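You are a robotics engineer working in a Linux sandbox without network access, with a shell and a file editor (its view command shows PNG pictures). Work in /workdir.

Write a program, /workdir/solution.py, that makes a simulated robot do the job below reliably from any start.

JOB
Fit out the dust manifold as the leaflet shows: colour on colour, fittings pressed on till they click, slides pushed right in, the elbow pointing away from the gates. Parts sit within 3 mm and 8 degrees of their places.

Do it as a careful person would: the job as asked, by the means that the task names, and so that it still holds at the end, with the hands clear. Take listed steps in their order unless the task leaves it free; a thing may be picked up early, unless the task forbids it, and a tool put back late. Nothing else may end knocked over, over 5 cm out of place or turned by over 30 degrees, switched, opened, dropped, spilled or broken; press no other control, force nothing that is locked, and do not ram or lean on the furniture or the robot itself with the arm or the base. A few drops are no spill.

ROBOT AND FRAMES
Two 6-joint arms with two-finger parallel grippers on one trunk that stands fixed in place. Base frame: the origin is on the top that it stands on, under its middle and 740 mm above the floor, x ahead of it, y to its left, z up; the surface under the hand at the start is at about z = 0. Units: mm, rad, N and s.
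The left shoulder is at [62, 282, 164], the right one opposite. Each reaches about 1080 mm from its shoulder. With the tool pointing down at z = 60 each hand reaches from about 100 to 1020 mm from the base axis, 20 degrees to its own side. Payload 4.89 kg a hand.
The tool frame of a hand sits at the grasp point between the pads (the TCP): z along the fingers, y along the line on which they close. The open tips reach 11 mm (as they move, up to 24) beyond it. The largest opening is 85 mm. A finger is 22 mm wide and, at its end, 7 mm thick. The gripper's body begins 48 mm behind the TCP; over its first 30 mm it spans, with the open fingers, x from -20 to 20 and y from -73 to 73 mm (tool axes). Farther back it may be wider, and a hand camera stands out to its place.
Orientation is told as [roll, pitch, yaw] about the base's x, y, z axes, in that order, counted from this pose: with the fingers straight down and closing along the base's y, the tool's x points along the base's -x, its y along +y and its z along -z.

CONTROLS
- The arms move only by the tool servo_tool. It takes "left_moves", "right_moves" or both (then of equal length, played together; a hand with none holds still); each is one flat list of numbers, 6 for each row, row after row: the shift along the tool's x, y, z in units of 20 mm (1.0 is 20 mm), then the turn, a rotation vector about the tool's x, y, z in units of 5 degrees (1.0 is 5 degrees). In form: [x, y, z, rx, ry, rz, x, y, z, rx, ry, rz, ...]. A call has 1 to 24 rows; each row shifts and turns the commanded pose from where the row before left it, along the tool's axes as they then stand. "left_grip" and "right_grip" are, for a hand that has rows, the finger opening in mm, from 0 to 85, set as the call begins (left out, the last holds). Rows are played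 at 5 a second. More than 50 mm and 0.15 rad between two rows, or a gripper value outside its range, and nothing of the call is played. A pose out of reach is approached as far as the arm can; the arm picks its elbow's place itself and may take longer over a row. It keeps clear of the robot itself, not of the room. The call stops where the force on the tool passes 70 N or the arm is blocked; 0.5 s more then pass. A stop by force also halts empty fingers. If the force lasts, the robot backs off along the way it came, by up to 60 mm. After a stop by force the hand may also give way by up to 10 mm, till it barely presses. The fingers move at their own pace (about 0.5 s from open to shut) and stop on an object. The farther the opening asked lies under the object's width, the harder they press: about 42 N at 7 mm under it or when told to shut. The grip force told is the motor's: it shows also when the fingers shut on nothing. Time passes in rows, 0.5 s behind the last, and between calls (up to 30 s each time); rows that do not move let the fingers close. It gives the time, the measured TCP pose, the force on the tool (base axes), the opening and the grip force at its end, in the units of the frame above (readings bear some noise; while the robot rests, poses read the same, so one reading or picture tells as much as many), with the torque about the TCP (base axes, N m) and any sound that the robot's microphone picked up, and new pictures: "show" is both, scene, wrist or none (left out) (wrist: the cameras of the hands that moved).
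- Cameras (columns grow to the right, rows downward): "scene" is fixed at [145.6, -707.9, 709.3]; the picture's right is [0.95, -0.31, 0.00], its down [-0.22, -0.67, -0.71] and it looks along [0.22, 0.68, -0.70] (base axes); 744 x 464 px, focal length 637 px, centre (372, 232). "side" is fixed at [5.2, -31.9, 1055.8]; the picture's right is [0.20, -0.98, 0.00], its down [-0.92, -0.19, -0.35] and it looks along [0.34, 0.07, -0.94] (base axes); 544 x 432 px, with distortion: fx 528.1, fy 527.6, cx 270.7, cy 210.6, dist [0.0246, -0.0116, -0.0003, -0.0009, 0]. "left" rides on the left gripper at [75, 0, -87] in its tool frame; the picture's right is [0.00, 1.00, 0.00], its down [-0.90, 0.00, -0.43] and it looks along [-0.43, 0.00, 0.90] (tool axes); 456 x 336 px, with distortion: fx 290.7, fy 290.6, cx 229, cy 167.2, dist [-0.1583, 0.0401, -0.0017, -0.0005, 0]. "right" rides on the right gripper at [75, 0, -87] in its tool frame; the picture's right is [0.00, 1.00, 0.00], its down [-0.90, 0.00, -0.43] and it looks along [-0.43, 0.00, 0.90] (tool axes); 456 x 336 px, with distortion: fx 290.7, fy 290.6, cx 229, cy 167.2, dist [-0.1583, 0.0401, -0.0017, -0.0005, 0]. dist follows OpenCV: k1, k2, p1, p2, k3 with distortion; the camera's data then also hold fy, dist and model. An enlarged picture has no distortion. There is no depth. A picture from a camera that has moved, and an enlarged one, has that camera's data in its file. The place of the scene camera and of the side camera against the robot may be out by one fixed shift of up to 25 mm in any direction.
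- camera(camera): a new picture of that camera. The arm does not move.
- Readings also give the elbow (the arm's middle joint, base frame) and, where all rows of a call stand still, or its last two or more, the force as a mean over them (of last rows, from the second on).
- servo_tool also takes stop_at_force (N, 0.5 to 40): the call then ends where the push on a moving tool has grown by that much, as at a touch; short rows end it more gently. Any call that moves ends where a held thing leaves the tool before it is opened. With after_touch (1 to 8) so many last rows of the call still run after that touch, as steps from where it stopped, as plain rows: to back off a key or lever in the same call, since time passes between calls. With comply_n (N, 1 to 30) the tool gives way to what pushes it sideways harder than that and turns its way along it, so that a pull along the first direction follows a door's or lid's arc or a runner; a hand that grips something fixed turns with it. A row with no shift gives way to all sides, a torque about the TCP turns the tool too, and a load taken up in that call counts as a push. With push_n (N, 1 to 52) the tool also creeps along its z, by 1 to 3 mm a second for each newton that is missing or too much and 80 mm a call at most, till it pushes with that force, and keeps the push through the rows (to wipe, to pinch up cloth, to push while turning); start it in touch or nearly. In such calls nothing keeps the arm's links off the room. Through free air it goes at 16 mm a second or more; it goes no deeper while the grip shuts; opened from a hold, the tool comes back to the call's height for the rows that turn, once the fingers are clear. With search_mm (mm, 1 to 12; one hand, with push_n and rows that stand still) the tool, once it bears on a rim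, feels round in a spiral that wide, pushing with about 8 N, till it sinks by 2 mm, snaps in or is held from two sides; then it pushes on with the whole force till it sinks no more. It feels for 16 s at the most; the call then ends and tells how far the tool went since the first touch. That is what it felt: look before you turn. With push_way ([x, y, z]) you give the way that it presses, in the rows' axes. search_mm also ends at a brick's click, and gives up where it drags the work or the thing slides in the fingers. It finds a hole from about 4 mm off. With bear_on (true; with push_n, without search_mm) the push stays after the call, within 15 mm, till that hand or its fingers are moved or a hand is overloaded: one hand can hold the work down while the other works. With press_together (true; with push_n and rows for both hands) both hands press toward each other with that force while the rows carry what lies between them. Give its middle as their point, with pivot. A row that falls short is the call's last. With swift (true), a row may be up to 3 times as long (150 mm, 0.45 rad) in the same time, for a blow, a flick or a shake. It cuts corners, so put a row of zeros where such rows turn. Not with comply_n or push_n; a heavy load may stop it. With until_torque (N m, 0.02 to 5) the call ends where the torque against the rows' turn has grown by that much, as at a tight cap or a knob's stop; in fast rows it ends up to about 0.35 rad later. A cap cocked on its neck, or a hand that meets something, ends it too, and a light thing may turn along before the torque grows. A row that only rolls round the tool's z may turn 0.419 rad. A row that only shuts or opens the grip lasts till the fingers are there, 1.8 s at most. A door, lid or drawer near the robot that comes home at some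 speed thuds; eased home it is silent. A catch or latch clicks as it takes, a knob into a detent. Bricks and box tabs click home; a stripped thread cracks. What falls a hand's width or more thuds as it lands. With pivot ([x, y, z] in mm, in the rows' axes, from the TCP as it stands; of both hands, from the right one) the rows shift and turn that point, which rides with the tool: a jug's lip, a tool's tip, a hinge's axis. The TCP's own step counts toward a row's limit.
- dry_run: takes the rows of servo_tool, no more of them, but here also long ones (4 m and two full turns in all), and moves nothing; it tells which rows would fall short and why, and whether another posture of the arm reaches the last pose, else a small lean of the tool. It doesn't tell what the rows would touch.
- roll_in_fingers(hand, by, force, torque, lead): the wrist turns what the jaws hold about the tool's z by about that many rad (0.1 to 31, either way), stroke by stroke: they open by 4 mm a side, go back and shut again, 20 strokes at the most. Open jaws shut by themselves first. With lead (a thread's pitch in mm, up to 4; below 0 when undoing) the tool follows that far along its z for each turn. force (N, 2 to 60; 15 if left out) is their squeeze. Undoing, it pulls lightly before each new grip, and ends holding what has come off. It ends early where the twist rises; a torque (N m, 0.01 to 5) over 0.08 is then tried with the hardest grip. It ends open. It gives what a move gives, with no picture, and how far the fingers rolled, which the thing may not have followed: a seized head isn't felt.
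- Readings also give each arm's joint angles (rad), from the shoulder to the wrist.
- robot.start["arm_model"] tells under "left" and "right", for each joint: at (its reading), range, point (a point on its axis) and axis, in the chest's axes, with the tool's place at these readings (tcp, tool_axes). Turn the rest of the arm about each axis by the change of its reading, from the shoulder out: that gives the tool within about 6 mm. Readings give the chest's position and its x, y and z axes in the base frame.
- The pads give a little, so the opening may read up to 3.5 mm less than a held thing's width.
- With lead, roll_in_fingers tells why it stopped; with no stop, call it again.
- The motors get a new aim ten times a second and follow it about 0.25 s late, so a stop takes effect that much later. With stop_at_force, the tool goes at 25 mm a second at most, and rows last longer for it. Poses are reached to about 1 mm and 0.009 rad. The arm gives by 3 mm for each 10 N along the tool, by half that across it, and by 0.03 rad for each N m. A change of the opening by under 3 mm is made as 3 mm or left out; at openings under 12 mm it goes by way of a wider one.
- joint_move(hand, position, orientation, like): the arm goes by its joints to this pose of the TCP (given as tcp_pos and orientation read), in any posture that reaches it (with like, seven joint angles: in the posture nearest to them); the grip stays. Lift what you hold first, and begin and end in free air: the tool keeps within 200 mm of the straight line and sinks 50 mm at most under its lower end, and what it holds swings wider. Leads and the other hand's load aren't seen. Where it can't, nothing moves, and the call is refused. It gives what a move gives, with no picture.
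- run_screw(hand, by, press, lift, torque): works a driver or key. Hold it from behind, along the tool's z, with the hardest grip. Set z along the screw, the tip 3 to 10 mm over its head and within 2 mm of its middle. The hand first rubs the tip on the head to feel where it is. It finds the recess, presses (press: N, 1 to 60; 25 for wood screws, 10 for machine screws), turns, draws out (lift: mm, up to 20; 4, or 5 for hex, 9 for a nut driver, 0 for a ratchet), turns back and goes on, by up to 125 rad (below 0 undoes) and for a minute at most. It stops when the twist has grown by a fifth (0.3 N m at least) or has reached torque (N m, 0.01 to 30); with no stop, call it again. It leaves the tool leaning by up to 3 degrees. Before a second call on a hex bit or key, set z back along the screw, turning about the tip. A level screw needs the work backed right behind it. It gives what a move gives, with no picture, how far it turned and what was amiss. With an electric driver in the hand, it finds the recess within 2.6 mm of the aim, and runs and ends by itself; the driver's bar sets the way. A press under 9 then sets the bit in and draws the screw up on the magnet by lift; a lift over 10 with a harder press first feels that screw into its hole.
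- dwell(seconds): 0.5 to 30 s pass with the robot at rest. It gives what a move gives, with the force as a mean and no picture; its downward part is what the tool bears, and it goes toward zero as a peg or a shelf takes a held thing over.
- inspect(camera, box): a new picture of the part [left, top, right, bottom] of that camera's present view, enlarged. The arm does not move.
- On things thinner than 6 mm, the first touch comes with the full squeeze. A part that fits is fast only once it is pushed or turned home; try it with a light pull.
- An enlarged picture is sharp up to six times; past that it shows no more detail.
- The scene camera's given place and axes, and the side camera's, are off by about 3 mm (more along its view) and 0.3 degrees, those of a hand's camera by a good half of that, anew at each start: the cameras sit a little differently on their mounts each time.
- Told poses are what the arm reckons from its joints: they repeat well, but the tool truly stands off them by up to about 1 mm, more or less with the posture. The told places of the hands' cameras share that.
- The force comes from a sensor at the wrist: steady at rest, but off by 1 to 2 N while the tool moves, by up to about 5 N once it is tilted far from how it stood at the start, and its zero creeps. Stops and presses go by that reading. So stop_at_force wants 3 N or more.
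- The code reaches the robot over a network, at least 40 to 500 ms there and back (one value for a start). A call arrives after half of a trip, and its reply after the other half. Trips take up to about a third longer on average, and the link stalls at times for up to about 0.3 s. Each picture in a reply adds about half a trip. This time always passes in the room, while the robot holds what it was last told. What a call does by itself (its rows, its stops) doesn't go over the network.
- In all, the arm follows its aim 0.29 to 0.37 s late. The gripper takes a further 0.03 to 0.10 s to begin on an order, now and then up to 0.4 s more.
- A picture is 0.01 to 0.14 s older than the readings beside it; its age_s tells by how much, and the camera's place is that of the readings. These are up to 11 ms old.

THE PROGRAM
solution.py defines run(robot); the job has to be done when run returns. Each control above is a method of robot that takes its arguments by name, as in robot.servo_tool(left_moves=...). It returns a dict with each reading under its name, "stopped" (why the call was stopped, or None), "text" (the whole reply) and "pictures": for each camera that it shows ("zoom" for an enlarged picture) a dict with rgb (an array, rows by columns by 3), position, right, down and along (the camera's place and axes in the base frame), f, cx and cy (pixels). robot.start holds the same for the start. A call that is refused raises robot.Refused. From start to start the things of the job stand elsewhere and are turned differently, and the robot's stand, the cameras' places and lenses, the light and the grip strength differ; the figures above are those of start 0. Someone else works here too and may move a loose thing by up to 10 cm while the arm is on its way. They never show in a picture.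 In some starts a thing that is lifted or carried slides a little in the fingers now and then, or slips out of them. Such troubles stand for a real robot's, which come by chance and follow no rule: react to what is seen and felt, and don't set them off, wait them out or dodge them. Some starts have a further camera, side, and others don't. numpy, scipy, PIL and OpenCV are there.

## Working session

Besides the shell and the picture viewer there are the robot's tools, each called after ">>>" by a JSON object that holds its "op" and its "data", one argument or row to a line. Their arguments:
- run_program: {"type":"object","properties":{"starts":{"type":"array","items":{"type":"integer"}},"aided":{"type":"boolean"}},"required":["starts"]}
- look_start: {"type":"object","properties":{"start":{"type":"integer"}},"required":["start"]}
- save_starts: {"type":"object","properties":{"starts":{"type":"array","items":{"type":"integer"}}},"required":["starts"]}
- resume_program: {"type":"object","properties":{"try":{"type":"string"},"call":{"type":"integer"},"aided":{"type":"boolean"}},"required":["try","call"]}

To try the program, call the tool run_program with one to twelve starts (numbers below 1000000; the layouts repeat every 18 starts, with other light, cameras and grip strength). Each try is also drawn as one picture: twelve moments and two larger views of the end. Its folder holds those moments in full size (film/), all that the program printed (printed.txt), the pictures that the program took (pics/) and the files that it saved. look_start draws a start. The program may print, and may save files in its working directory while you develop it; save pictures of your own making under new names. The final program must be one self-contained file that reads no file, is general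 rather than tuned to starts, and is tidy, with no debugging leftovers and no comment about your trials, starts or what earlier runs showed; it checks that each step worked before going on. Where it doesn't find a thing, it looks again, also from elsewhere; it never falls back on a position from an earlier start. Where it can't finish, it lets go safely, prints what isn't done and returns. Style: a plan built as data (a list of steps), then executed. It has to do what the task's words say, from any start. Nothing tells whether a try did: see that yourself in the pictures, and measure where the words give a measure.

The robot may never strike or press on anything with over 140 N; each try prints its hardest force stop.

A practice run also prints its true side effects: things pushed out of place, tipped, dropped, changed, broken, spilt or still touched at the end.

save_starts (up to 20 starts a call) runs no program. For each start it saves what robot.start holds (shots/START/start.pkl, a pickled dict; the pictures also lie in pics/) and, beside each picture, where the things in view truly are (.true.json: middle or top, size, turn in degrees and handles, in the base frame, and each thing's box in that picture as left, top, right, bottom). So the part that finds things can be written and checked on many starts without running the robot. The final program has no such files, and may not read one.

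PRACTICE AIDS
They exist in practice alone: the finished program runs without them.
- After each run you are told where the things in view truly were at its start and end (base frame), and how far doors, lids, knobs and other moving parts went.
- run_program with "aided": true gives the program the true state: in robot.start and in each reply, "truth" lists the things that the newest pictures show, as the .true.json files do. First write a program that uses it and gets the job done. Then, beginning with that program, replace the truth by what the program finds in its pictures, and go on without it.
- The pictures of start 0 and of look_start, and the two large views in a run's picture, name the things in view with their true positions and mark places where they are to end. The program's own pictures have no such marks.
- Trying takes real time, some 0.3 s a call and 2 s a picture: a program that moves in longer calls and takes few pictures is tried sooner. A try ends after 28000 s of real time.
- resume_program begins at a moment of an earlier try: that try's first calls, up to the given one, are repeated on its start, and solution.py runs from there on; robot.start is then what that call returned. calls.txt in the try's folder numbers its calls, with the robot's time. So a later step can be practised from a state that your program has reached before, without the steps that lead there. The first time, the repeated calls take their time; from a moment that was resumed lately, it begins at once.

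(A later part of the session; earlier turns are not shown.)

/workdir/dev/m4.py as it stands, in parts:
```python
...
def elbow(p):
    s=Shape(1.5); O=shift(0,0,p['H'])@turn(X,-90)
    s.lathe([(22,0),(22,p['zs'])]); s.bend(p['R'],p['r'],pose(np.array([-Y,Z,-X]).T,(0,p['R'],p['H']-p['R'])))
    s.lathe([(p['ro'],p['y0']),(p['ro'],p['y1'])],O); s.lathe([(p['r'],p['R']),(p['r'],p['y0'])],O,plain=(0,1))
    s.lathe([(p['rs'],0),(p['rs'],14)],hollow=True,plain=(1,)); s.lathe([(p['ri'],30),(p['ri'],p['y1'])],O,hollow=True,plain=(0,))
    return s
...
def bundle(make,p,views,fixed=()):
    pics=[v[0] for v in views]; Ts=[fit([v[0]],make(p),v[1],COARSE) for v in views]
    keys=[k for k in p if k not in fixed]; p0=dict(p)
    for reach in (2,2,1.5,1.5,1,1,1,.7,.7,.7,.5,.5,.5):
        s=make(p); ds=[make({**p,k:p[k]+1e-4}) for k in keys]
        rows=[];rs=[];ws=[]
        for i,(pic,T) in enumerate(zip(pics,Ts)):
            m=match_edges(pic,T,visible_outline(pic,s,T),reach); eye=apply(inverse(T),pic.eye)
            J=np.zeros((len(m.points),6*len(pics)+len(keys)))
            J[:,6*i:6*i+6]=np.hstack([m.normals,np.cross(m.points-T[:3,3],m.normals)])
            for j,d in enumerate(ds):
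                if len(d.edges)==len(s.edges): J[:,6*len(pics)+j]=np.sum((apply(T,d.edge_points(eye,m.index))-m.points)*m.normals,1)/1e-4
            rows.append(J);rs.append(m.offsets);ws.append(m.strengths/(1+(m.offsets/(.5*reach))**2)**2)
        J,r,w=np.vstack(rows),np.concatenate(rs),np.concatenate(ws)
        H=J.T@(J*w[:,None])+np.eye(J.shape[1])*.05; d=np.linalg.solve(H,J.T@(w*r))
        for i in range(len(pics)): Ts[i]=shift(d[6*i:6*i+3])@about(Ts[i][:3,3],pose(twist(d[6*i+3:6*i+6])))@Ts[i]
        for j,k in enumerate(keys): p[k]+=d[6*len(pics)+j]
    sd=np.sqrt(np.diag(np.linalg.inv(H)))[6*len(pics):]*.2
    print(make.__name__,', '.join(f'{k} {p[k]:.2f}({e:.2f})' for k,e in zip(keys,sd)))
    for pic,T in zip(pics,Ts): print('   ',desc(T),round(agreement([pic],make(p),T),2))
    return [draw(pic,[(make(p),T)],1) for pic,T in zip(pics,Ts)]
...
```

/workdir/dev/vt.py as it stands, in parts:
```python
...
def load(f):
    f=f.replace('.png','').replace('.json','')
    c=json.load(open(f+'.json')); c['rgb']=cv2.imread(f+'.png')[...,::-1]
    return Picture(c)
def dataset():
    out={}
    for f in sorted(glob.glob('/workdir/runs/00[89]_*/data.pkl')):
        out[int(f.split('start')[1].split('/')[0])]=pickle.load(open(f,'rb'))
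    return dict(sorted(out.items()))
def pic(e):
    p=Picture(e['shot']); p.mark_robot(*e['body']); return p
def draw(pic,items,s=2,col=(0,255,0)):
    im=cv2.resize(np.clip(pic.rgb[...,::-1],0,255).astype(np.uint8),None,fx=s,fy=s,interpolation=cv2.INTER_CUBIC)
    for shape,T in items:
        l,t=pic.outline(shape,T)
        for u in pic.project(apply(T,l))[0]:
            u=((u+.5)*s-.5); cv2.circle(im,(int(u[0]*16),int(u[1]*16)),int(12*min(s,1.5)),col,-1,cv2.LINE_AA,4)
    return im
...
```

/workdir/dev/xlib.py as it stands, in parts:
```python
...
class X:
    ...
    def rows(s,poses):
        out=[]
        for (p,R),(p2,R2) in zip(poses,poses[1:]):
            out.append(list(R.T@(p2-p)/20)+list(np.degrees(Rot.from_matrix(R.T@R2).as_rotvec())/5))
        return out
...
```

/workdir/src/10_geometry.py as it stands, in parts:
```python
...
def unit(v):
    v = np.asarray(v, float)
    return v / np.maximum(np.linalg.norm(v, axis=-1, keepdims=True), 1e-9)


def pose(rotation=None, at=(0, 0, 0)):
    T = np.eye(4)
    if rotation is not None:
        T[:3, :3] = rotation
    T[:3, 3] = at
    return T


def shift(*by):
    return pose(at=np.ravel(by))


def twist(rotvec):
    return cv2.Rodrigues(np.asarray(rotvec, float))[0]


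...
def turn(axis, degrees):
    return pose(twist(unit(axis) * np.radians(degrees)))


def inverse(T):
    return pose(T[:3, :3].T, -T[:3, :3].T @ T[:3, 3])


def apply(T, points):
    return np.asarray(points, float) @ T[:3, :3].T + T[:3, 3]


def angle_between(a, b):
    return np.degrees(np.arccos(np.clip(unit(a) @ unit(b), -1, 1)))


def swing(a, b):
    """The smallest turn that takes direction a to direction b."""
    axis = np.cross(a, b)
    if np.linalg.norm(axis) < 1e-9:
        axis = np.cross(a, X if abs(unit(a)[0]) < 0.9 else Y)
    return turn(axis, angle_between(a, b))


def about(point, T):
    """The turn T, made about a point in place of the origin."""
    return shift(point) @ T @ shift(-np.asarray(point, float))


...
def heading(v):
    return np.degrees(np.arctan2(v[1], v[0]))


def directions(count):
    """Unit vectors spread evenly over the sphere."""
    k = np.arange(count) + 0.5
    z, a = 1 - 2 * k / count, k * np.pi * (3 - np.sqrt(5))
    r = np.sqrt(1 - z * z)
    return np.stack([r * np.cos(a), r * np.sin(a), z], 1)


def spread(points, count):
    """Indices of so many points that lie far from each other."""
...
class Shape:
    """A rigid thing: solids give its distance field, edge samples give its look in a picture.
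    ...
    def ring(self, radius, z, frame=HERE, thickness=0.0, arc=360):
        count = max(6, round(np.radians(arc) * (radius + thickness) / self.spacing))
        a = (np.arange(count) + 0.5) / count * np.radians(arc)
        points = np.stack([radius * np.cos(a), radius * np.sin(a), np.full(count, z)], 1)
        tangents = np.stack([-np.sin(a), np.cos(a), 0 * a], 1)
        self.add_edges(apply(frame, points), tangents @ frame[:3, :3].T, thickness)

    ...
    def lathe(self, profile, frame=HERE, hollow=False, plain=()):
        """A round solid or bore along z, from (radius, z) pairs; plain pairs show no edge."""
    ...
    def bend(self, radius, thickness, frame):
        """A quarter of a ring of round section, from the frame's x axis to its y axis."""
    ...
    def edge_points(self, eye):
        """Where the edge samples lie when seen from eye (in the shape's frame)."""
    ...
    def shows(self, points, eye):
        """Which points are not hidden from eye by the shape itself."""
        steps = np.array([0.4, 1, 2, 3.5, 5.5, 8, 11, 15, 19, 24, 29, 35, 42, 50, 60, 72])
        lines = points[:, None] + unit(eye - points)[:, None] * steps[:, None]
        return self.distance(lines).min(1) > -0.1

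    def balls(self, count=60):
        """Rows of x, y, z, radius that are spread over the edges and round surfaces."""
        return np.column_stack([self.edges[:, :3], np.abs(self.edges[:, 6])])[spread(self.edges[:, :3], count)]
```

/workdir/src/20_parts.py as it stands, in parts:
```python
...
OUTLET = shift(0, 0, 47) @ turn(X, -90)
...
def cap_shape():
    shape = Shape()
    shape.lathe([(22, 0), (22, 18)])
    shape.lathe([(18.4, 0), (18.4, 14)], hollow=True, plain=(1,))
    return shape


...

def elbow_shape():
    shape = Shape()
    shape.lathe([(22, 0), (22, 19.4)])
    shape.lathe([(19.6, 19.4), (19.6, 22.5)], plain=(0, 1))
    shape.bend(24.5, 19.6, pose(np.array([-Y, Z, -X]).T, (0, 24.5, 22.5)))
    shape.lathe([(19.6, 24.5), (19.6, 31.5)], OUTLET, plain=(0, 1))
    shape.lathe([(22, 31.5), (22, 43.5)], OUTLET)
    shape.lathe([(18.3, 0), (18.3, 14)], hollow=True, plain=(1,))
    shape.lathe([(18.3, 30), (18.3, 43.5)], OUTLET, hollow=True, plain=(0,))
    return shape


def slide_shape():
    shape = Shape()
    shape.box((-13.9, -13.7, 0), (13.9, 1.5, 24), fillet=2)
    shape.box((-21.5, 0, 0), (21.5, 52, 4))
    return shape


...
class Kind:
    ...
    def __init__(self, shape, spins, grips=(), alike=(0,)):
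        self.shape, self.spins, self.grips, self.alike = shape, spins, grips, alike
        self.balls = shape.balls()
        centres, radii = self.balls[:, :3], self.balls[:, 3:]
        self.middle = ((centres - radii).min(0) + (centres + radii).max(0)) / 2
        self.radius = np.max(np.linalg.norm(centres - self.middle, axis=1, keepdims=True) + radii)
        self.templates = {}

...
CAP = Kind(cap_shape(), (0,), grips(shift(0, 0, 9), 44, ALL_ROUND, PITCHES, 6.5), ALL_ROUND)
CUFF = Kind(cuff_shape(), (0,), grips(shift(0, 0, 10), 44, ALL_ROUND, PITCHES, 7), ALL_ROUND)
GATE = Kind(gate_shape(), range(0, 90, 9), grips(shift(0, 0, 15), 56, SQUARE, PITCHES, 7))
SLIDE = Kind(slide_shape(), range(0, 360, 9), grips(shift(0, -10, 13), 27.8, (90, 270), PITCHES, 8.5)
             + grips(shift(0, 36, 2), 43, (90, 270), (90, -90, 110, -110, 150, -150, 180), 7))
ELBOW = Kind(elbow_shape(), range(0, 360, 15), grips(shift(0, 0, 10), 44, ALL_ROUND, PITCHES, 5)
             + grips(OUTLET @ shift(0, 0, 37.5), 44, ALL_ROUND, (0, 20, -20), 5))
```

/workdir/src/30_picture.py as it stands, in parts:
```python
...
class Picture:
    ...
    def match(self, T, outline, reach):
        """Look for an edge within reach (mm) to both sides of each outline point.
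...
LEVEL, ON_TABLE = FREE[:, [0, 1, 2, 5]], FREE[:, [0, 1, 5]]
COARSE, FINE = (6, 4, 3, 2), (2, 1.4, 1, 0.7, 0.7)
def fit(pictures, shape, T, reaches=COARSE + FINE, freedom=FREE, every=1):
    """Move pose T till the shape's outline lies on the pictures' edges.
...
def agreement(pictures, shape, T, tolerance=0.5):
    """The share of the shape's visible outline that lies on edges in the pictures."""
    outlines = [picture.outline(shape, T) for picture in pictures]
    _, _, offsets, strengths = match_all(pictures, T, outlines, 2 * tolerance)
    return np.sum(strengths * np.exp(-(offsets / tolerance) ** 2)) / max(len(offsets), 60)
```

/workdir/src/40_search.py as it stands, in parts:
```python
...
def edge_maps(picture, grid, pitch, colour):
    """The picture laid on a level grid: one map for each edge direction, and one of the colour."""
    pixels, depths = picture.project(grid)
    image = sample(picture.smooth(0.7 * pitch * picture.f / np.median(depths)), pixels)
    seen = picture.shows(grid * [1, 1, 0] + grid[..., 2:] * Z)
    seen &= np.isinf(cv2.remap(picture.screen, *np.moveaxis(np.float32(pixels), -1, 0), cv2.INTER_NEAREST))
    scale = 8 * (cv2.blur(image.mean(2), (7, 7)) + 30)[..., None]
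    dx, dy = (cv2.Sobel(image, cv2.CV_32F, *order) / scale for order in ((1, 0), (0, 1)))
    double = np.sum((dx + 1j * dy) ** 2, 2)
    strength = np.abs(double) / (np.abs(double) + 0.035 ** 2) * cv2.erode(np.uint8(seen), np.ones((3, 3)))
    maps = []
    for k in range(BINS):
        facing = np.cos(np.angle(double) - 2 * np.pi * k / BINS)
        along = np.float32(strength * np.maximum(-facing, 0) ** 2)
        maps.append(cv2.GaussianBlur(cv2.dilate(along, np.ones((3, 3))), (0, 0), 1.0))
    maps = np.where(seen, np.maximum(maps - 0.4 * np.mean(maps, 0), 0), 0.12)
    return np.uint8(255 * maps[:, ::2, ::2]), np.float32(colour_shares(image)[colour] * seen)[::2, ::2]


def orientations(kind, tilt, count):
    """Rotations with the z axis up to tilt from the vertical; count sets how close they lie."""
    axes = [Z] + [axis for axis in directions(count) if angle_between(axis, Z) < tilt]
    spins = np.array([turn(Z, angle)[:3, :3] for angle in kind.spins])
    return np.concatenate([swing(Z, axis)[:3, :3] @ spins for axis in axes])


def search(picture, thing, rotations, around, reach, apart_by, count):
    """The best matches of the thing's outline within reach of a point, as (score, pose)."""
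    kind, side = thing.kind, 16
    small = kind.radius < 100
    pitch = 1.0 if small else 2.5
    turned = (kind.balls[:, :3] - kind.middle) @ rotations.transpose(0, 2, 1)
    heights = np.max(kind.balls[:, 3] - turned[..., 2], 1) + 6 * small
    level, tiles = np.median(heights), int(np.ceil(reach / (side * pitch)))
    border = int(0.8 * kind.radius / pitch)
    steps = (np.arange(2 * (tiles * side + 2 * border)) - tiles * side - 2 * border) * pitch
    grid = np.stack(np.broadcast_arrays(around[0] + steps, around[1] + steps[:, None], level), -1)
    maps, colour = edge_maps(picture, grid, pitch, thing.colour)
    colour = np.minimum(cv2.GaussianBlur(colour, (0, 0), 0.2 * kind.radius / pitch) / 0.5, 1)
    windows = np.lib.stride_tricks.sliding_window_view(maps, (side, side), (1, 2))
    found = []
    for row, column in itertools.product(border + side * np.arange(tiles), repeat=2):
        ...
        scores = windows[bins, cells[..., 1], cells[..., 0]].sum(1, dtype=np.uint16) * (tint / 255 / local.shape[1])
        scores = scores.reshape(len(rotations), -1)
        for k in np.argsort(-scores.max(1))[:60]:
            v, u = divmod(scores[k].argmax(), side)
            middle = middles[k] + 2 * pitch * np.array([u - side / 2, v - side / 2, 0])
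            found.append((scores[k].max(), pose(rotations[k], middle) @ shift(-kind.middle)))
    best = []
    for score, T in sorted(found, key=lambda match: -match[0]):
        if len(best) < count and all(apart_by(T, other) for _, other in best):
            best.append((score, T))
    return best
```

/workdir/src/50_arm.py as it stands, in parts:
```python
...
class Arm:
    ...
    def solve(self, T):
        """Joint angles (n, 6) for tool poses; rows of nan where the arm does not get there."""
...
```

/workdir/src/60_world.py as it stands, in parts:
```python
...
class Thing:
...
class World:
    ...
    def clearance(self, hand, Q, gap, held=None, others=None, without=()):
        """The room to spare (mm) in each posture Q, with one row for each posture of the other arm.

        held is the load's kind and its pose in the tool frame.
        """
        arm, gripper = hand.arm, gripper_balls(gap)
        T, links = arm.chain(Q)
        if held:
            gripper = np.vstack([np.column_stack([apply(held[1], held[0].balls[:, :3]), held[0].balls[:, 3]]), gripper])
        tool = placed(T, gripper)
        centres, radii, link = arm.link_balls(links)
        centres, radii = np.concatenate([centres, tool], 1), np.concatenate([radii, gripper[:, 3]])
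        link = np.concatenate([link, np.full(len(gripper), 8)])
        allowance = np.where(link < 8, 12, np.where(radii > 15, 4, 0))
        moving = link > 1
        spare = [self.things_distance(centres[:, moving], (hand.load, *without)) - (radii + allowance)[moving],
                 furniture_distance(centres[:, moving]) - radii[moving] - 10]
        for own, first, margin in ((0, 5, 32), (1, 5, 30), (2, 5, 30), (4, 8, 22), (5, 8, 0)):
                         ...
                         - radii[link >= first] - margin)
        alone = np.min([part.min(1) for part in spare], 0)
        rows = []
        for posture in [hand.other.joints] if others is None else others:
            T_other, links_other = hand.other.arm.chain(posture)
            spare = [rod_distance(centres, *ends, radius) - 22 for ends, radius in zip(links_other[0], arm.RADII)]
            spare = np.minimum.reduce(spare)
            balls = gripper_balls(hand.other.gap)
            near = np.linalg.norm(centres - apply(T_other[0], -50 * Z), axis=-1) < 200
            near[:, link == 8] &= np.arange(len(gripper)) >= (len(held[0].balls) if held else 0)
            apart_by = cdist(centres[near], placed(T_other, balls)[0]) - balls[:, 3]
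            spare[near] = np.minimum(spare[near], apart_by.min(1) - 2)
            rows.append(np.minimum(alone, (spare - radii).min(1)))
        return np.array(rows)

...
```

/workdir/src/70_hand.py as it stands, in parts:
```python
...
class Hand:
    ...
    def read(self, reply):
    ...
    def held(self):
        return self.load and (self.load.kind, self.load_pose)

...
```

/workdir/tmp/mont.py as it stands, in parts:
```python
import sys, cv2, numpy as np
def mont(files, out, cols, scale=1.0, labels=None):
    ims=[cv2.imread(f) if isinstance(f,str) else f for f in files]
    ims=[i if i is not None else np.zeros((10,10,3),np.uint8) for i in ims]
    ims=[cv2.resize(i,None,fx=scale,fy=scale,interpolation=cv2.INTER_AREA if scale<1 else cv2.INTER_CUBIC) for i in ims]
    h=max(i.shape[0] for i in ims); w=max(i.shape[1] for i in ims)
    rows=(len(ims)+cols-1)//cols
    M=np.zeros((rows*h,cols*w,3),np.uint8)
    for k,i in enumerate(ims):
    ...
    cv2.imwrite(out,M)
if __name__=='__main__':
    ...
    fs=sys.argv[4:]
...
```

```bash
cd /workdir && cat >> src/40_search.py <<'E'


def difference(kind, A, B):
    """How far, on average, the points of a thing lie apart in two poses."""
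    points = kind.balls[:, :3]
    return min(np.linalg.norm(apply(A, points) - apply(B @ turn(Z, angle), points), axis=1).mean()
               for angle in kind.alike)


def recognise(picture, thing, around, reach, tilt):
    """The pose near a point that explains the picture best, as (agreement, pose)."""
    kind = thing.kind
    rotations = orientations(kind, tilt, 120 if tilt > 90 else 300)
    matches = search(picture, thing, rotations, around, reach, lambda A, B: difference(kind, A, B) > 6, 12)
    poses = [fit([picture], kind.shape, T, (4, 3, 2, 1.4), every=2) for _, T in matches]
    poses.sort(key=lambda T: -agreement([picture], kind.shape, T, 0.9))
    poses = [fit([picture], kind.shape, T, FINE) for T in poses[:3]]
    return max(((agreement([picture], kind.shape, T), T) for T in poses), key=lambda match: match[0], default=(0, None))
E
cat > dev/s3.py <<'E'
from vt import *
D=dataset(); want=sys.argv[1]
K={'cap':(CAP,'grey',26),'slide':(SLIDE,'grey',26),'elbow':(ELBOW,'grey',181),'gate':(GATE,None,26),'cuff':(CUFF,None,26)}
res=[];ims=[]
for k in D:
    line=[]
    for i,e in enumerate(D[k]):
        if e['tag']!='zoom' or not e['thing']['name'].endswith(want): continue
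        t=e['thing']; n=t['name'].split(); kind,col,tilt=K[n[-1]]; p=pic(e); t0=time.time()
        c=np.array(t['centre']); s,T=recognise(p,Thing('x',kind,col or n[0]),c+[3,-4,0],16,tilt)
        if T is None: line.append('NONE'); continue
        d=apply(T,kind.middle)-c; dt=angle_between(T[:3,2],Z)-t['tilt']; per={'gate':90,'slide':360,'elbow':360}.get(want)
        dy=(heading(T[:3,0])-t['yaw']+per/2)%per-per/2 if per else 0
        res.append((k,i,s,T,np.hypot(*d[:2]),d[2],dt,dy,time.time()-t0))
        if np.hypot(*d[:2])>4 or abs(dt)>5 or abs(dy)>5 or abs(d[2])>7 or s<.4:
            print(k,i,f'{s:.2f} dxy{np.hypot(*d[:2]):.0f} dz{d[2]:.0f} dt{dt:.0f} dy{dy:.0f} (tilt {t["tilt"]})'); ims.append(draw(p,[(kind.shape,T)],1)[18:318,70:386])
a=np.array([r[4:]+(r[2],) for r in res]); print(want,len(res),'pct5/50/95 dxy dz dt dy time score\n',np.percentile(a,[5,50,95],0).round(2))
pickle.dump(res,open(f'/workdir/tmp/res_{want}.pkl','wb'))
if ims: mont(ims[:15],f'/workdir/tmp/{want}.png',5)
E
cd dev && export OMP_NUM_THREADS=1 OPENBLAS_NUM_THREADS=1; (python3 s3.py elbow > ../tmp/o1 2>&1 &  python3 s3.py cap > ../tmp/o2 2>&1; python3 s3.py slide >> ../tmp/o2 2>&1; wait); cat ../tmp/o1 ../tmp/o2
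```

```text
0 4 0.66 dxy12 dz5 dt-1 dy-1 (tilt 98)
0 19 0.67 dxy12 dz2 dt-3 dy-24 (tilt 98)
1 3 0.72 dxy14 dz0 dt-1 dy-7 (tilt 95)
3 4 0.66 dxy14 dz1 dt-2 dy-13 (tilt 98)
3 20 0.61 dxy14 dz-0 dt-2 dy-10 (tilt 98)
4 4 0.62 dxy15 dz3 dt-2 dy-5 (tilt 105)
4 20 0.69 dxy15 dz4 dt-2 dy1 (tilt 105)
5 4 0.68 dxy7 dz10 dt-1 dy1 (tilt 154)
5 20 0.62 dxy7 dz9 dt1 dy-1 (tilt 154)
6 3 0.71 dxy15 dz-3 dt2 dy2 (tilt 80)
7 3 0.43 dxy11 dz24 dt-1 dy-113 (tilt 93)
7 17 0.65 dxy16 dz0 dt-2 dy-73 (tilt 93)
10 3 0.72 dxy11 dz4 dt-0 dy-0 (tilt 116)
11 4 0.70 dxy14 dz2 dt0 dy0 (tilt 113)
11 19 0.66 dxy14 dz1 dt-0 dy1 (tilt 113)
12 4 0.67 dxy12 dz-5 dt0 dy0 (tilt 75)
12 20 0.67 dxy12 dz-5 dt0 dy0 (tilt 75)
13 4 0.57 dxy3 dz12 dt-0 dy-0 (tilt 114)
13 21 0.57 dxy3 dz11 dt-0 dy-0 (tilt 114)
14 4 0.71 dxy11 dz-1 dt0 dy-0 (tilt 91)
14 21 0.67 dxy15 dz-6 dt-1 dy-4 (tilt 91)
15 4 0.75 dxy10 dz10 dt-2 dy-0 (tilt 154)
15 20 0.68 dxy8 dz11 dt-1 dy-0 (tilt 154)
16 4 0.61 dxy12 dz3 dt-1 dy-1 (tilt 105)
16 17 0.67 dxy12 dz2 dt-2 dy3 (tilt 105)
elbow 25 pct5/50/95 dxy dz dt dy time score
 [[  4.2   -5.31  -2.37 -63.29   0.34   0.57]
 [ 11.83   2.42  -0.65  -0.43   0.38   0.67]
 [ 15.36  11.58   0.53   1.88   0.41   0.72]]
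0 5 0.72 dxy7 dz14 dt15 dy0 (tilt 0)
0 6 0.78 dxy2 dz13 dt-6 dy0 (tilt 16)
0 9 0.76 dxy3 dz6 dt-11 dy0 (tilt 16)
0 22 0.75 dxy5 dz-2 dt14 dy0 (tilt 0)
1 19 0.66 dxy2 dz11 dt9 dy0 (tilt 0)
3 5 0.68 dxy1 dz6 dt18 dy0 (tilt 0)
3 6 0.73 dxy1 dz5 dt15 dy0 (tilt 0)
3 21 0.72 dxy5 dz11 dt17 dy0 (tilt 0)
3 24 0.68 dxy3 dz8 dt12 dy0 (tilt 0)
4 5 0.63 dxy2 dz-3 dt13 dy0 (tilt 0)
4 6 0.82 dxy3 dz-7 dt2 dy0 (tilt 0)
4 21 0.64 dxy3 dz16 dt15 dy0 (tilt 0)
4 24 0.71 dxy2 dz-8 dt2 dy0 (tilt 0)
5 5 0.74 dxy1 dz8 dt-12 dy0 (tilt 16)
5 6 0.84 dxy3 dz-8 dt2 dy0 (tilt 0)
5 10 0.64 dxy2 dz-2 dt-6 dy0 (tilt 16)
5 23 0.83 dxy1 dz-8 dt2 dy0 (tilt 0)
6 4 0.81 dxy4 dz-7 dt2 dy0 (tilt 0)
6 18 0.94 dxy2 dz-4 dt9 dy0 (tilt 0)
6 19 0.69 dxy3 dz9 dt12 dy0 (tilt 0)
7 4 0.71 dxy6 dz9 dt12 dy0 (tilt 0)
7 20 0.68 dxy1 dz10 dt12 dy0 (tilt 0)
7 21 0.69 dxy2 dz10 dt18 dy0 (tilt 0)
10 4 0.83 dxy3 dz-8 dt4 dy0 (tilt 0)
10 19 0.72 dxy1 dz7 dt10 dy0 (tilt 0)
11 5 0.74 dxy4 dz8 dt12 dy0 (tilt 0)
11 6 0.83 dxy2 dz-8 dt2 dy0 (tilt 0)
11 20 0.60 dxy1 dz-3 dt12 dy0 (tilt 0)
11 23 0.67 dxy3 dz9 dt19 dy0 (tilt 0)
12 21 0.70 dxy2 dz-2 dt5 dy0 (tilt 0)
12 24 0.64 dxy3 dz8 dt15 dy0 (tilt 0)
13 5 0.85 dxy4 dz-7 dt2 dy0 (tilt 0)
13 6 0.84 dxy5 dz-8 dt1 dy0 (tilt 0)
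13 22 0.75 dxy5 dz11 dt27 dy0 (tilt 0)
13 26 0.74 dxy3 dz-10 dt2 dy0 (tilt 0)
14 5 0.86 dxy4 dz-8 dt2 dy0 (tilt 0)
14 6 0.86 dxy3 dz-8 dt1 dy0 (tilt 0)
14 22 0.65 dxy3 dz9 dt13 dy0 (tilt 0)
15 6 0.73 dxy2 dz9 dt9 dy0 (tilt 0)
15 21 0.71 dxy0 dz-4 dt6 dy0 (tilt 0)
15 25 0.71 dxy3 dz9 dt11 dy0 (tilt 0)
16 5 0.83 dxy4 dz-7 dt3 dy0 (tilt 0)
16 6 0.83 dxy5 dz-7 dt2 dy0 (tilt 0)
16 18 0.75 dxy2 dz3 dt14 dy0 (tilt 0)
16 21 0.67 dxy1 dz9 dt11 dy0 (tilt 0)
cap 51 pct5/50/95 dxy dz dt dy time score
 [[ 0.72 -8.29 -5.91  0.    0.09  0.64]
 [ 2.56 -1.59  6.22  0.    0.1   0.74]
 [ 4.68 12.45 17.6   0.    0.11  0.9 ]]
0 21 0.89 dxy3 dz3 dt5 dy1 (tilt 0)
1 1 0.90 dxy2 dz4 dt5 dy-0 (tilt 0)
3 3 0.58 dxy4 dz-6 dt2 dy-0 (tilt 0)
7 19 0.82 dxy2 dz-8 dt13 dy0 (tilt 0)
slide 70 pct5/50/95 dxy dz dt dy time score
 [[ 0.41 -4.89 -0.23 -0.43  0.17  0.74]
 [ 1.58  0.15  1.64  0.03  0.18  0.85]
 [ 3.11  4.41  4.68  0.58  0.2   0.91]]
```

```bash
cd /workdir && python3 - <<'E'
import cv2,numpy as np
a=cv2.imread('tmp/elbow.png'); b=cv2.imread('tmp/cap.png'); h=a.shape[0]//3
cv2.imwrite('tmp/a.png',np.vstack([a[:2*h],b[:h]]))
E
```

```text
(no output)
```

View /workdir/tmp/a.png

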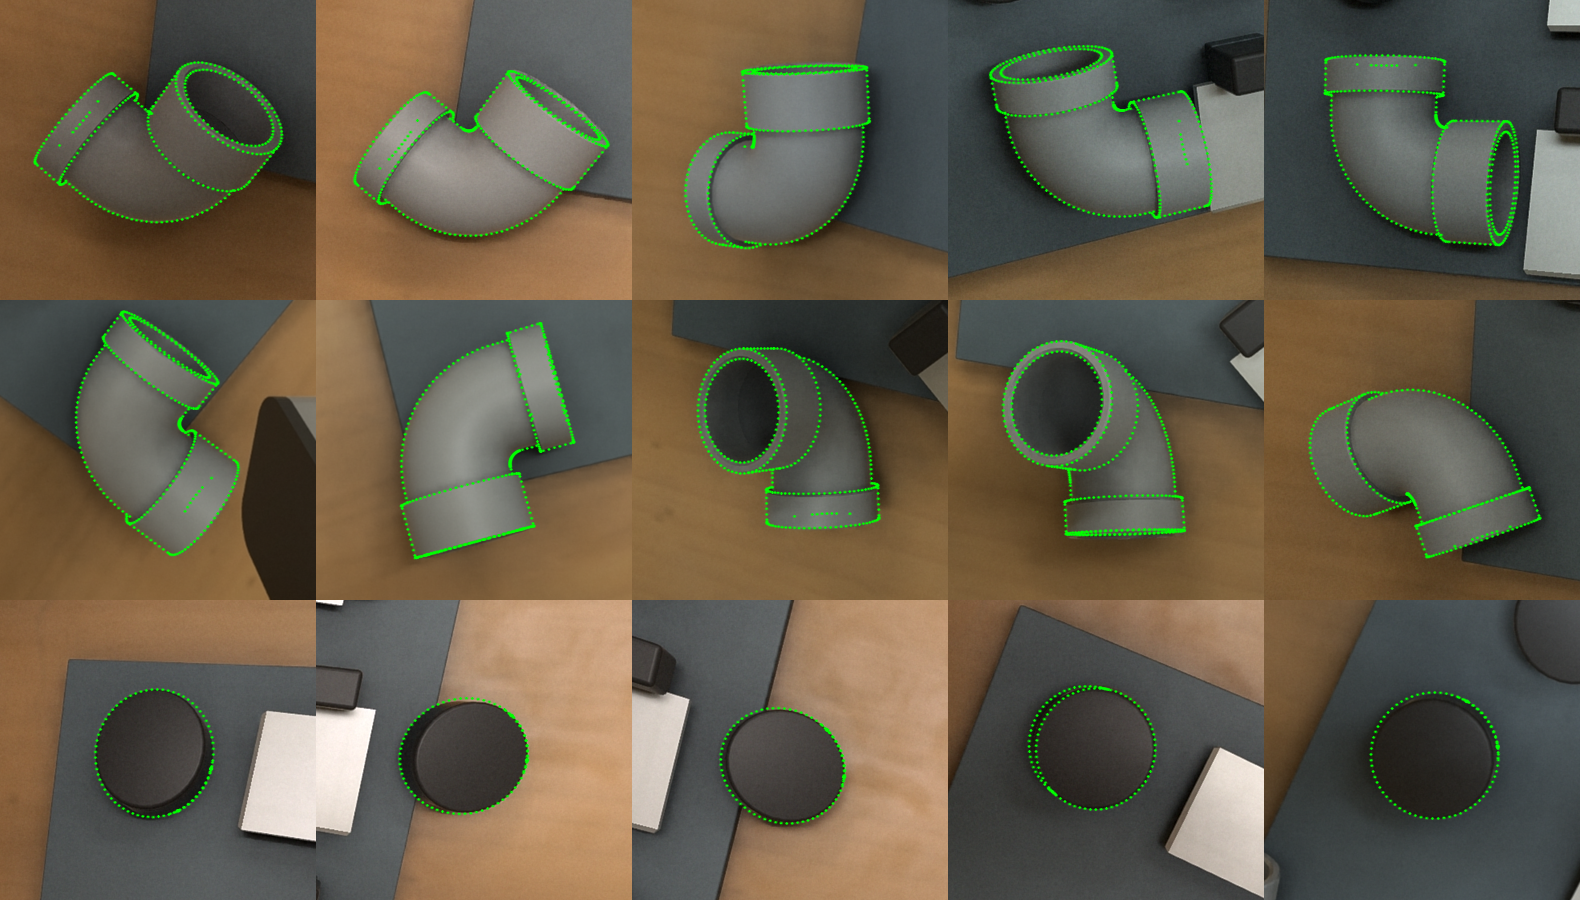

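```bash
cd /workdir/dev && python3 - <<'E'
from vt import *
D=dataset(); ims=[]
def en(rgb,g=0.5):
    a=rgb.astype(float); lo,hi=np.percentile(a[100:240,150:300],[1,97]); return (np.clip((a-lo)/(hi-lo),0,1)**g*255).astype(np.uint8)[...,::-1].copy()
for n in (36,40): ims.append(en(load(glob.glob(f'/workdir/runs/004_start1/pics/{n:03d}*.png')[0]).rgb))
ims.append(en(D[0][6]['shot']['rgb']))
for n in (53,56,58): ims.append(en(load(glob.glob(f'/workdir/runs/004_start1/pics/{n:03d}*.png')[0]).rgb,.8))
mont(ims,'/workdir/tmp/a.png',3,1.3)
E
```

```text
(no output)
```

View /workdir/tmp/a.png

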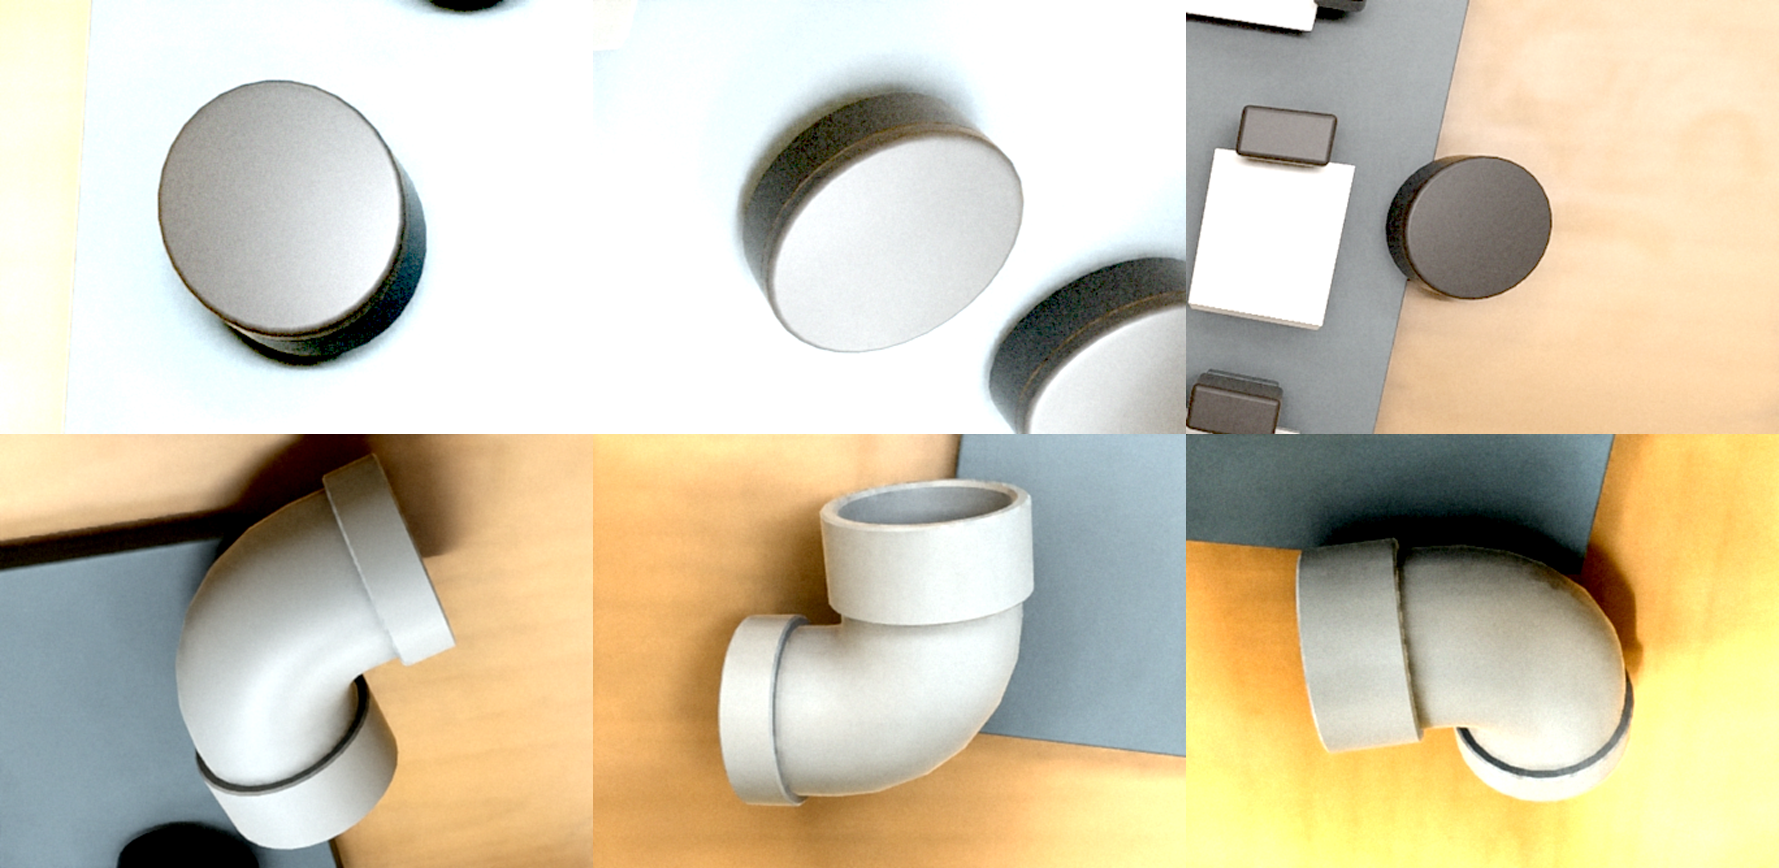

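```bash
cd /workdir && python3 - <<'E'
s=open('src/10_geometry.py').read()
a=s.index('    def balls(self')
s=s[:a]+'''    def surface(self, count=80):
        """So many points that are spread over the edges and round surfaces."""
        points = np.vstack([self.edge_points(1000 * view) for view in directions(12)])
        return points[spread(points, count)]
'''
open('src/10_geometry.py','w').write(s)
s=open('src/20_parts.py').read()
a=s.index('        self.balls = shape.balls()'); b=s.index('        self.templates = {}')
s=s[:a]+'''        self.points = shape.surface()
        self.middle = (self.points.min(0) + self.points.max(0)) / 2
        self.radius = np.linalg.norm(self.points - self.middle, axis=1).max()
'''+s[b:]
open('src/20_parts.py','w').write(s)
s=open('src/40_search.py').read()
s=s.replace('''    turned = (kind.balls[:, :3] - kind.middle) @ rotations.transpose(0, 2, 1)
    heights = np.max(kind.balls[:, 3] - turned[..., 2], 1) + 6 * small
''','''    heights = 6 * small - np.min(rotations[:, 2] @ (kind.points - kind.middle).T, 1)
''').replace('''    points = kind.balls[:, :3]
    return min(np.linalg.norm(apply(A, points) - apply(B @ turn(Z, angle), points), axis=1).mean()''','''    return min(np.linalg.norm(apply(A, kind.points) - apply(B @ turn(Z, angle), kind.points), axis=1).mean()''').replace('picture.shows(grid * [1, 1, 0] + grid[..., 2:] * Z)','picture.shows(grid)')
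open('src/40_search.py','w').write(s)
s=open('src/60_world.py').read()
s=s.replace('''            gripper = np.vstack([np.column_stack([apply(held[1], held[0].balls[:, :3]), held[0].balls[:, 3]]), gripper])
''','''            gripper = np.vstack([gripper, np.pad(apply(held[1], held[0].points), ((0, 0), (0, 1)))])
''').replace('''            near = np.linalg.norm(centres - apply(T_other[0], -50 * Z), axis=-1) < 200
            near[:, link == 8] &= np.arange(len(gripper)) >= (len(held[0].balls) if held else 0)
''','''            near = np.linalg.norm(centres - apply(T_other[0], -50 * Z), axis=-1) < 200
''')
open('src/60_world.py','w').write(s)
E
cat > dev/bundle.py <<'E'
from vt import *
def bundle(make,p,views,fixed=(),zprior=None):
    pics=[v[0] for v in views]; Ts=[v[1] for v in views]; keys=[k for k in p if k not in fixed]
    for reach in (1.5,1.5,1,1,1,.7,.7,.7,.5,.5,.5):
        s=make(p); ds=[make({**p,k:p[k]+1e-3}) for k in keys]; rows=[];rs=[];ws=[]; n=6*len(pics)
        for i,(pc,T) in enumerate(zip(pics,Ts)):
            eye=apply(inverse(T),pc.eye); P=s.edge_points(eye); tg=s.edges[:,3:6]
            idx=np.flatnonzero(pc.shows(apply(T,P))&s.shows(P,eye)&(np.linalg.norm(np.cross(unit(P-eye),tg),axis=1)>.26))
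            pts,nm,off,st=pc.match(T,(P[idx],tg[idx]),reach)
            J=np.zeros((len(pts),n+len(keys))); J[:,6*i:6*i+6]=np.hstack([nm,np.cross(pts-T[:3,3],nm)])
            for j,d in enumerate(ds):
                if len(d.edges)==len(s.edges): J[:,n+j]=np.sum((apply(T,d.edge_points(eye)[idx])-pts)*nm,1)/1e-3
            rows.append(J);rs.append(off);ws.append(st/(1+(off/(.5*reach))**2)**2)
            if len(views[i])>2 and views[i][2] is not None:
                pt,z=views[i][2]; q=apply(T,pt); J=np.zeros((1,n+len(keys))); J[0,6*i:6*i+6]=np.r_[Z,np.cross(q-T[:3,3],Z)]; rows.append(J); rs.append([z-q[2]]); ws.append([.05])
        J,r,w=np.vstack(rows),np.concatenate(rs),np.concatenate(ws)
        H=J.T@(J*w[:,None])+np.eye(J.shape[1])*.003; d=np.linalg.solve(H,J.T@(w*r))
        for i in range(len(pics)): Ts[i]=shift(d[6*i:6*i+3])@about(Ts[i][:3,3],pose(twist(d[6*i+3:6*i+6])))@Ts[i]
        for j,k in enumerate(keys): p[k]+=np.clip(d[n+j],-.5,.5)
    sd=np.sqrt(np.diag(np.linalg.inv(H)))[n:]*.2
    print(make.__name__,', '.join(f'{k} {p[k]:.2f}({e:.2f})' for k,e in zip(keys,sd)),'agree',np.round(np.percentile([agreement([pc],make(p),T) for pc,T in zip(pics,Ts)],[10,50,90]),2))
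    return Ts
E
cat > dev/m6.py <<'E'
from bundle import *
D=dataset()
def cap(p):
    s=Shape(1.5); s.lathe([(p['r0'],0),(p['r0'],16.5),(p['r'],p['z'])],plain=(1,)); return s
def cap2(p):
    s=Shape(1.5); s.lathe([(p['r0'],0),(p['r0'],18-p['f']),(p['r0']-p['f'],18)],plain=(1,2)); s.ring(p['r0']-p['f'],18-p['f'],thickness=p['f']); s.ring(p['r'],17.9); return s
V=[]
for k,i,s,T,*_ in pickle.load(open('../tmp/res_cap.pkl','rb')):
    e=D[k][i]; t=e['thing']
    if t['tilt']<1:
        p=pic(e); T=fit([p],cap(dict(r0=22,r=21.5,z=17.6)),shift(*t['centre'][:2],9),(3,2,1.4,1),ON_TABLE); V.append((p,T,((0,0,0),9)))
print(len(V))
Ts=bundle(cap,dict(r0=22,r=21.5,z=17.6),V); print(np.percentile([angle_between(T[:3,2],Z) for T in Ts],[50,90]),np.percentile([T[2,3] for T in Ts],[10,50,90]))
Ts=bundle(cap2,dict(r0=22,r=21,f=1.5),V); print(np.percentile([angle_between(T[:3,2],Z) for T in Ts],[50,90]),np.percentile([T[2,3] for T in Ts],[10,50,90]))
def elbow(p):
    s=Shape(1.5); O=shift(0,0,p['H'])@turn(X,-90)
    s.lathe([(p['rc'],0),(p['rc'],p['zs'])]); s.lathe([(p['r'],p['zs']),(p['r'],p['H']-p['R'])],plain=(1,)); s.bend(p['R'],p['r'],pose(np.array([-Y,Z,-X]).T,(0,p['R'],p['H']-p['R'])))
    s.lathe([(p['ro'],p['y0']),(p['ro'],p['y1'])],O); s.lathe([(p['r'],p['R']),(p['r'],p['y0'])],O,plain=(0,))
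    s.lathe([(p['rs'],0),(p['rs'],14)],hollow=True,plain=(1,)); s.lathe([(p['ri'],30),(p['ri'],p['y1'])],O,hollow=True,plain=(0,))
    return s
V=[(pic(D[k][i]),T,((0,10,34),D[k][i]['thing']['centre'][2])) for k,i,s,T,*_ in pickle.load(open('../tmp/res_elbow.pkl','rb')) if s>.5]
ep=dict(H=47,zs=19.4,R=24,r=19.6,ro=22,rc=22,y0=31.5,y1=43.5,rs=18.3,ri=18.3)
Ts=bundle(elbow,ep,V)
print(np.round([apply(inverse(T),D[k][i]['thing']['centre']) for T,(k,i) in zip(Ts,[r[:2] for r in pickle.load(open('../tmp/res_elbow.pkl','rb')) if r[2]>.5])],0).mean(0))
mont([draw(v[0],[(elbow(ep),T)],2)[100:580,220:700] for v,T in list(zip(V,Ts))[::4]],'../tmp/a.png',3)
E
cd dev; python3 m6.py
```

```text
47
cap r0 21.81(0.01), r 21.56(0.01), z 16.89(0.05) agree [0.75 0.81 0.86]
[2.2738115  3.63799427] [ 7.41991638  8.95275465 10.85233605]
cap2 r0 21.91(0.01), r 21.30(0.01), f 2.47(0.03) agree [0.72 0.79 0.83]
[1.04685378 2.23900445] [ 7.85696313  8.75006114 10.99428023]
elbow H 47.13(0.03), zs 19.08(0.02), R 24.40(0.04), r 19.44(0.01), ro 21.88(0.02), rc 21.89(0.01), y0 32.24(0.02), y1 43.56(0.03), rs 18.21(0.01), ri 17.40(0.03) agree [0.64 0.71 0.77]
[-0.54166667 10.79166667 32.45833333]
```

```bash
cd /workdir && python3 - <<'E'
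s=open('dev/bundle.py').read()
s=s.replace('''        J,r,w=np.vstack(rows)''','''            if zprior:
                J=np.zeros((2,n+len(keys))); J[0,6*i+3]=J[1,6*i+4]=1; rows.append(J); rs.append(np.cross(T[:3,2],Z)[:2]); ws.append([1e5,1e5])
        J,r,w=np.vstack(rows)''')
open('dev/bundle.py','w').write(s)
s=open('dev/m6.py').read()
s=s[:s.index('def elbow')].replace(',V); print',',V,zprior=1); print')
open('dev/m7.py','w').write(s)
E
cd dev; python3 m7.py
```

```text
47
cap r0 21.97(0.01), r 21.37(3.65), z 17.34(0.05) agree [0.71 0.77 0.82]
[0.00902475 0.06275348] [ 7.98816639  8.79774701 10.6003003 ]
cap2 r0 21.90(0.01), r 21.35(0.01), f 2.33(0.03) agree [0.71 0.78 0.81]
[0.01646509 0.07933737] [ 7.73162949  8.65986517 11.01518041]
```

```bash
cd /workdir && python3 - <<'E'
s=open('src/20_parts.py').read()
s=s.replace('''    shape.lathe([(22, 0), (22, 18)])
''','''    shape.lathe([(21.9, 0), (21.9, 16.5), (21.4, 17.4), (20, 18)], plain=(1, 3))
''')
a=s.index('def elbow_shape'); b=s.index('def slide_shape')
s=s[:a]+'''def elbow_shape():
    shape = Shape()
    shape.lathe([(21.9, 0), (21.9, 19.1)])
    shape.lathe([(19.45, 19.1), (19.45, 22.6)], plain=(1,))
    shape.bend(24.4, 19.45, pose(np.array([-Y, Z, -X]).T, (0, 24.4, 22.6)))
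    shape.lathe([(19.45, 24.4), (19.45, 32.2)], OUTLET, plain=(0,))
    shape.lathe([(21.9, 32.2), (21.9, 43.6)], OUTLET)
    shape.lathe([(18.2, 0), (18.2, 14)], hollow=True, plain=(1,))
    shape.lathe([(17.4, 30), (17.4, 43.6)], OUTLET, hollow=True, plain=(0,))
    return shape


'''+s[b:]
open('src/20_parts.py','w').write(s)
s=open('src/40_search.py').read()
a=s.index('def recognise')
s=s[:a]+'''def recognise(picture, thing, around, reach, tilt):
    """The pose near a point that explains the picture best, as (score, pose)."""
    kind = thing.kind

    def score(T, tolerance):
        lowest = apply(T, kind.points)[:, 2].min()
        unlikely = 0.02 * max(0, -3 - lowest, lowest - (20 if kind is SLIDE else 12))
        return agreement([picture], kind.shape, T, tolerance) - unlikely - 0.003 * min(tilt_of(T), 15)

    rotations = orientations(kind, tilt, 120 if tilt > 90 else 300)
    matches = search(picture, thing, rotations, around, reach, lambda A, B: difference(kind, A, B) > 5, 12)
    matches += search(picture, thing, orientations(kind, 0, 1), around, reach, None, 1)
    poses = [fit([picture], kind.shape, T, (3, 2), LEVEL, every=2) for _, T in matches]
    poses = [fit([picture], kind.shape, T, (2.5, 1.8, 1.2), every=2) for T in poses]
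    poses = [fit([picture], kind.shape, T, FINE[1:]) for T in sorted(poses, key=lambda T: -score(T, 0.7))[:4]]
    return max(((score(T, 0.5), T) for T in poses), key=lambda match: match[0], default=(0, None))
'''
s=s.replace('''        if len(best) < count and all(apart_by(T, other) for _, other in best):''','''        if len(best) < count and all(apart_by(T, other) for _, other in best):''')
open('src/40_search.py','w').write(s)
s=open('src/10_geometry.py').read()
s=s.replace('''def swing(a, b):''','''def tilt_of(T):
    return angle_between(T[:3, 2], Z)


def swing(a, b):''')
open('src/10_geometry.py','w').write(s)
E
cd dev && export OMP_NUM_THREADS=1 OPENBLAS_NUM_THREADS=1; ( (python3 s3.py elbow;python3 s3.py gate) > ../tmp/o1 2>&1 &  (python3 s3.py cap; python3 s3.py slide; python3 s3.py cuff) > ../tmp/o2 2>&1; wait); cat ../tmp/o1 ../tmp/o2 | cut -c1-80
```

```text
0 19 0.67 dxy4 dz3 dt-2 dy0 (tilt 98)
1 3 0.63 dxy1 dz4 dt-1 dy-8 (tilt 95)
3 4 0.66 dxy1 dz-0 dt-2 dy-9 (tilt 98)
7 3 0.69 dxy2 dz1 dt-1 dy-30 (tilt 93)
14 4 0.67 dxy5 dz1 dt1 dy0 (tilt 91)
15 20 0.42 dxy2 dz10 dt8 dy-0 (tilt 154)
elbow 25 pct5/50/95 dxy dz dt dy time score
 [[ 1.05 -2.45 -1.61 -8.56  0.45  0.56]
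 [ 1.98  0.07 -0.42 -0.18  0.48  0.67]
 [ 4.01  4.51  1.99  2.54  0.53  0.76]]
gate 61 pct5/50/95 dxy dz dt dy time score
 [[ 0.42 -4.15 -0.09 -0.48  0.34  0.71]
 [ 1.88 -2.7   0.25  0.07  0.38  0.79]
 [ 3.37  0.82  1.    0.45  0.42  0.85]]
0 9 0.81 dxy3 dz-5 dt-12 dy0 (tilt 16)
0 22 0.80 dxy4 dz-1 dt1 dy0 (tilt 0)
1 18 0.79 dxy0 dz4 dt6 dy0 (tilt 0)
3 5 0.73 dxy5 dz-12 dt11 dy0 (tilt 0)
4 21 0.78 dxy3 dz-0 dt11 dy0 (tilt 0)
7 4 0.70 dxy1 dz-2 dt17 dy0 (tilt 0)
7 21 0.68 dxy4 dz-2 dt15 dy0 (tilt 0)
15 21 0.80 dxy1 dz-2 dt16 dy0 (tilt 0)
cap 51 pct5/50/95 dxy dz dt dy time score
 [[ 0.47 -4.62  0.35  0.    0.12  0.62]
 [ 1.27 -1.04  1.63  0.    0.14  0.8 ]
 [ 3.66  3.87 12.98  0.    0.17  0.86]]
0 21 0.87 dxy3 dz3 dt5 dy1 (tilt 0)
3 3 0.57 dxy4 dz-6 dt2 dy-0 (tilt 0)
7 6 0.82 dxy3 dz4 dt-6 dy1 (tilt 16)
slide 70 pct5/50/95 dxy dz dt dy time score
 [[ 0.46 -4.71 -0.23 -0.46  0.2   0.72]
 [ 1.57  0.25  1.74  0.05  0.22  0.84]
 [ 2.94  4.57  4.4   0.67  0.24  0.9 ]]
0 12 0.61 dxy5 dz-1 dt-0 dy0 (tilt 17)
4 12 0.65 dxy5 dz-3 dt0 dy0 (tilt 14)
7 10 0.60 dxy5 dz-2 dt-0 dy0 (tilt 16)
7 12 0.70 dxy5 dz-2 dt0 dy0 (tilt 0)
11 12 0.68 dxy4 dz-3 dt-1 dy0 (tilt 15)
16 10 0.64 dxy4 dz-6 dt-0 dy0 (tilt 15)
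cuff 40 pct5/50/95 dxy dz dt dy time score
 [[ 0.81 -5.4  -0.45  0.    0.26  0.57]
 [ 1.93 -2.51  0.38  0.    0.34  0.67]
 [ 4.56  0.47  0.62  0.    0.37  0.73]]
```

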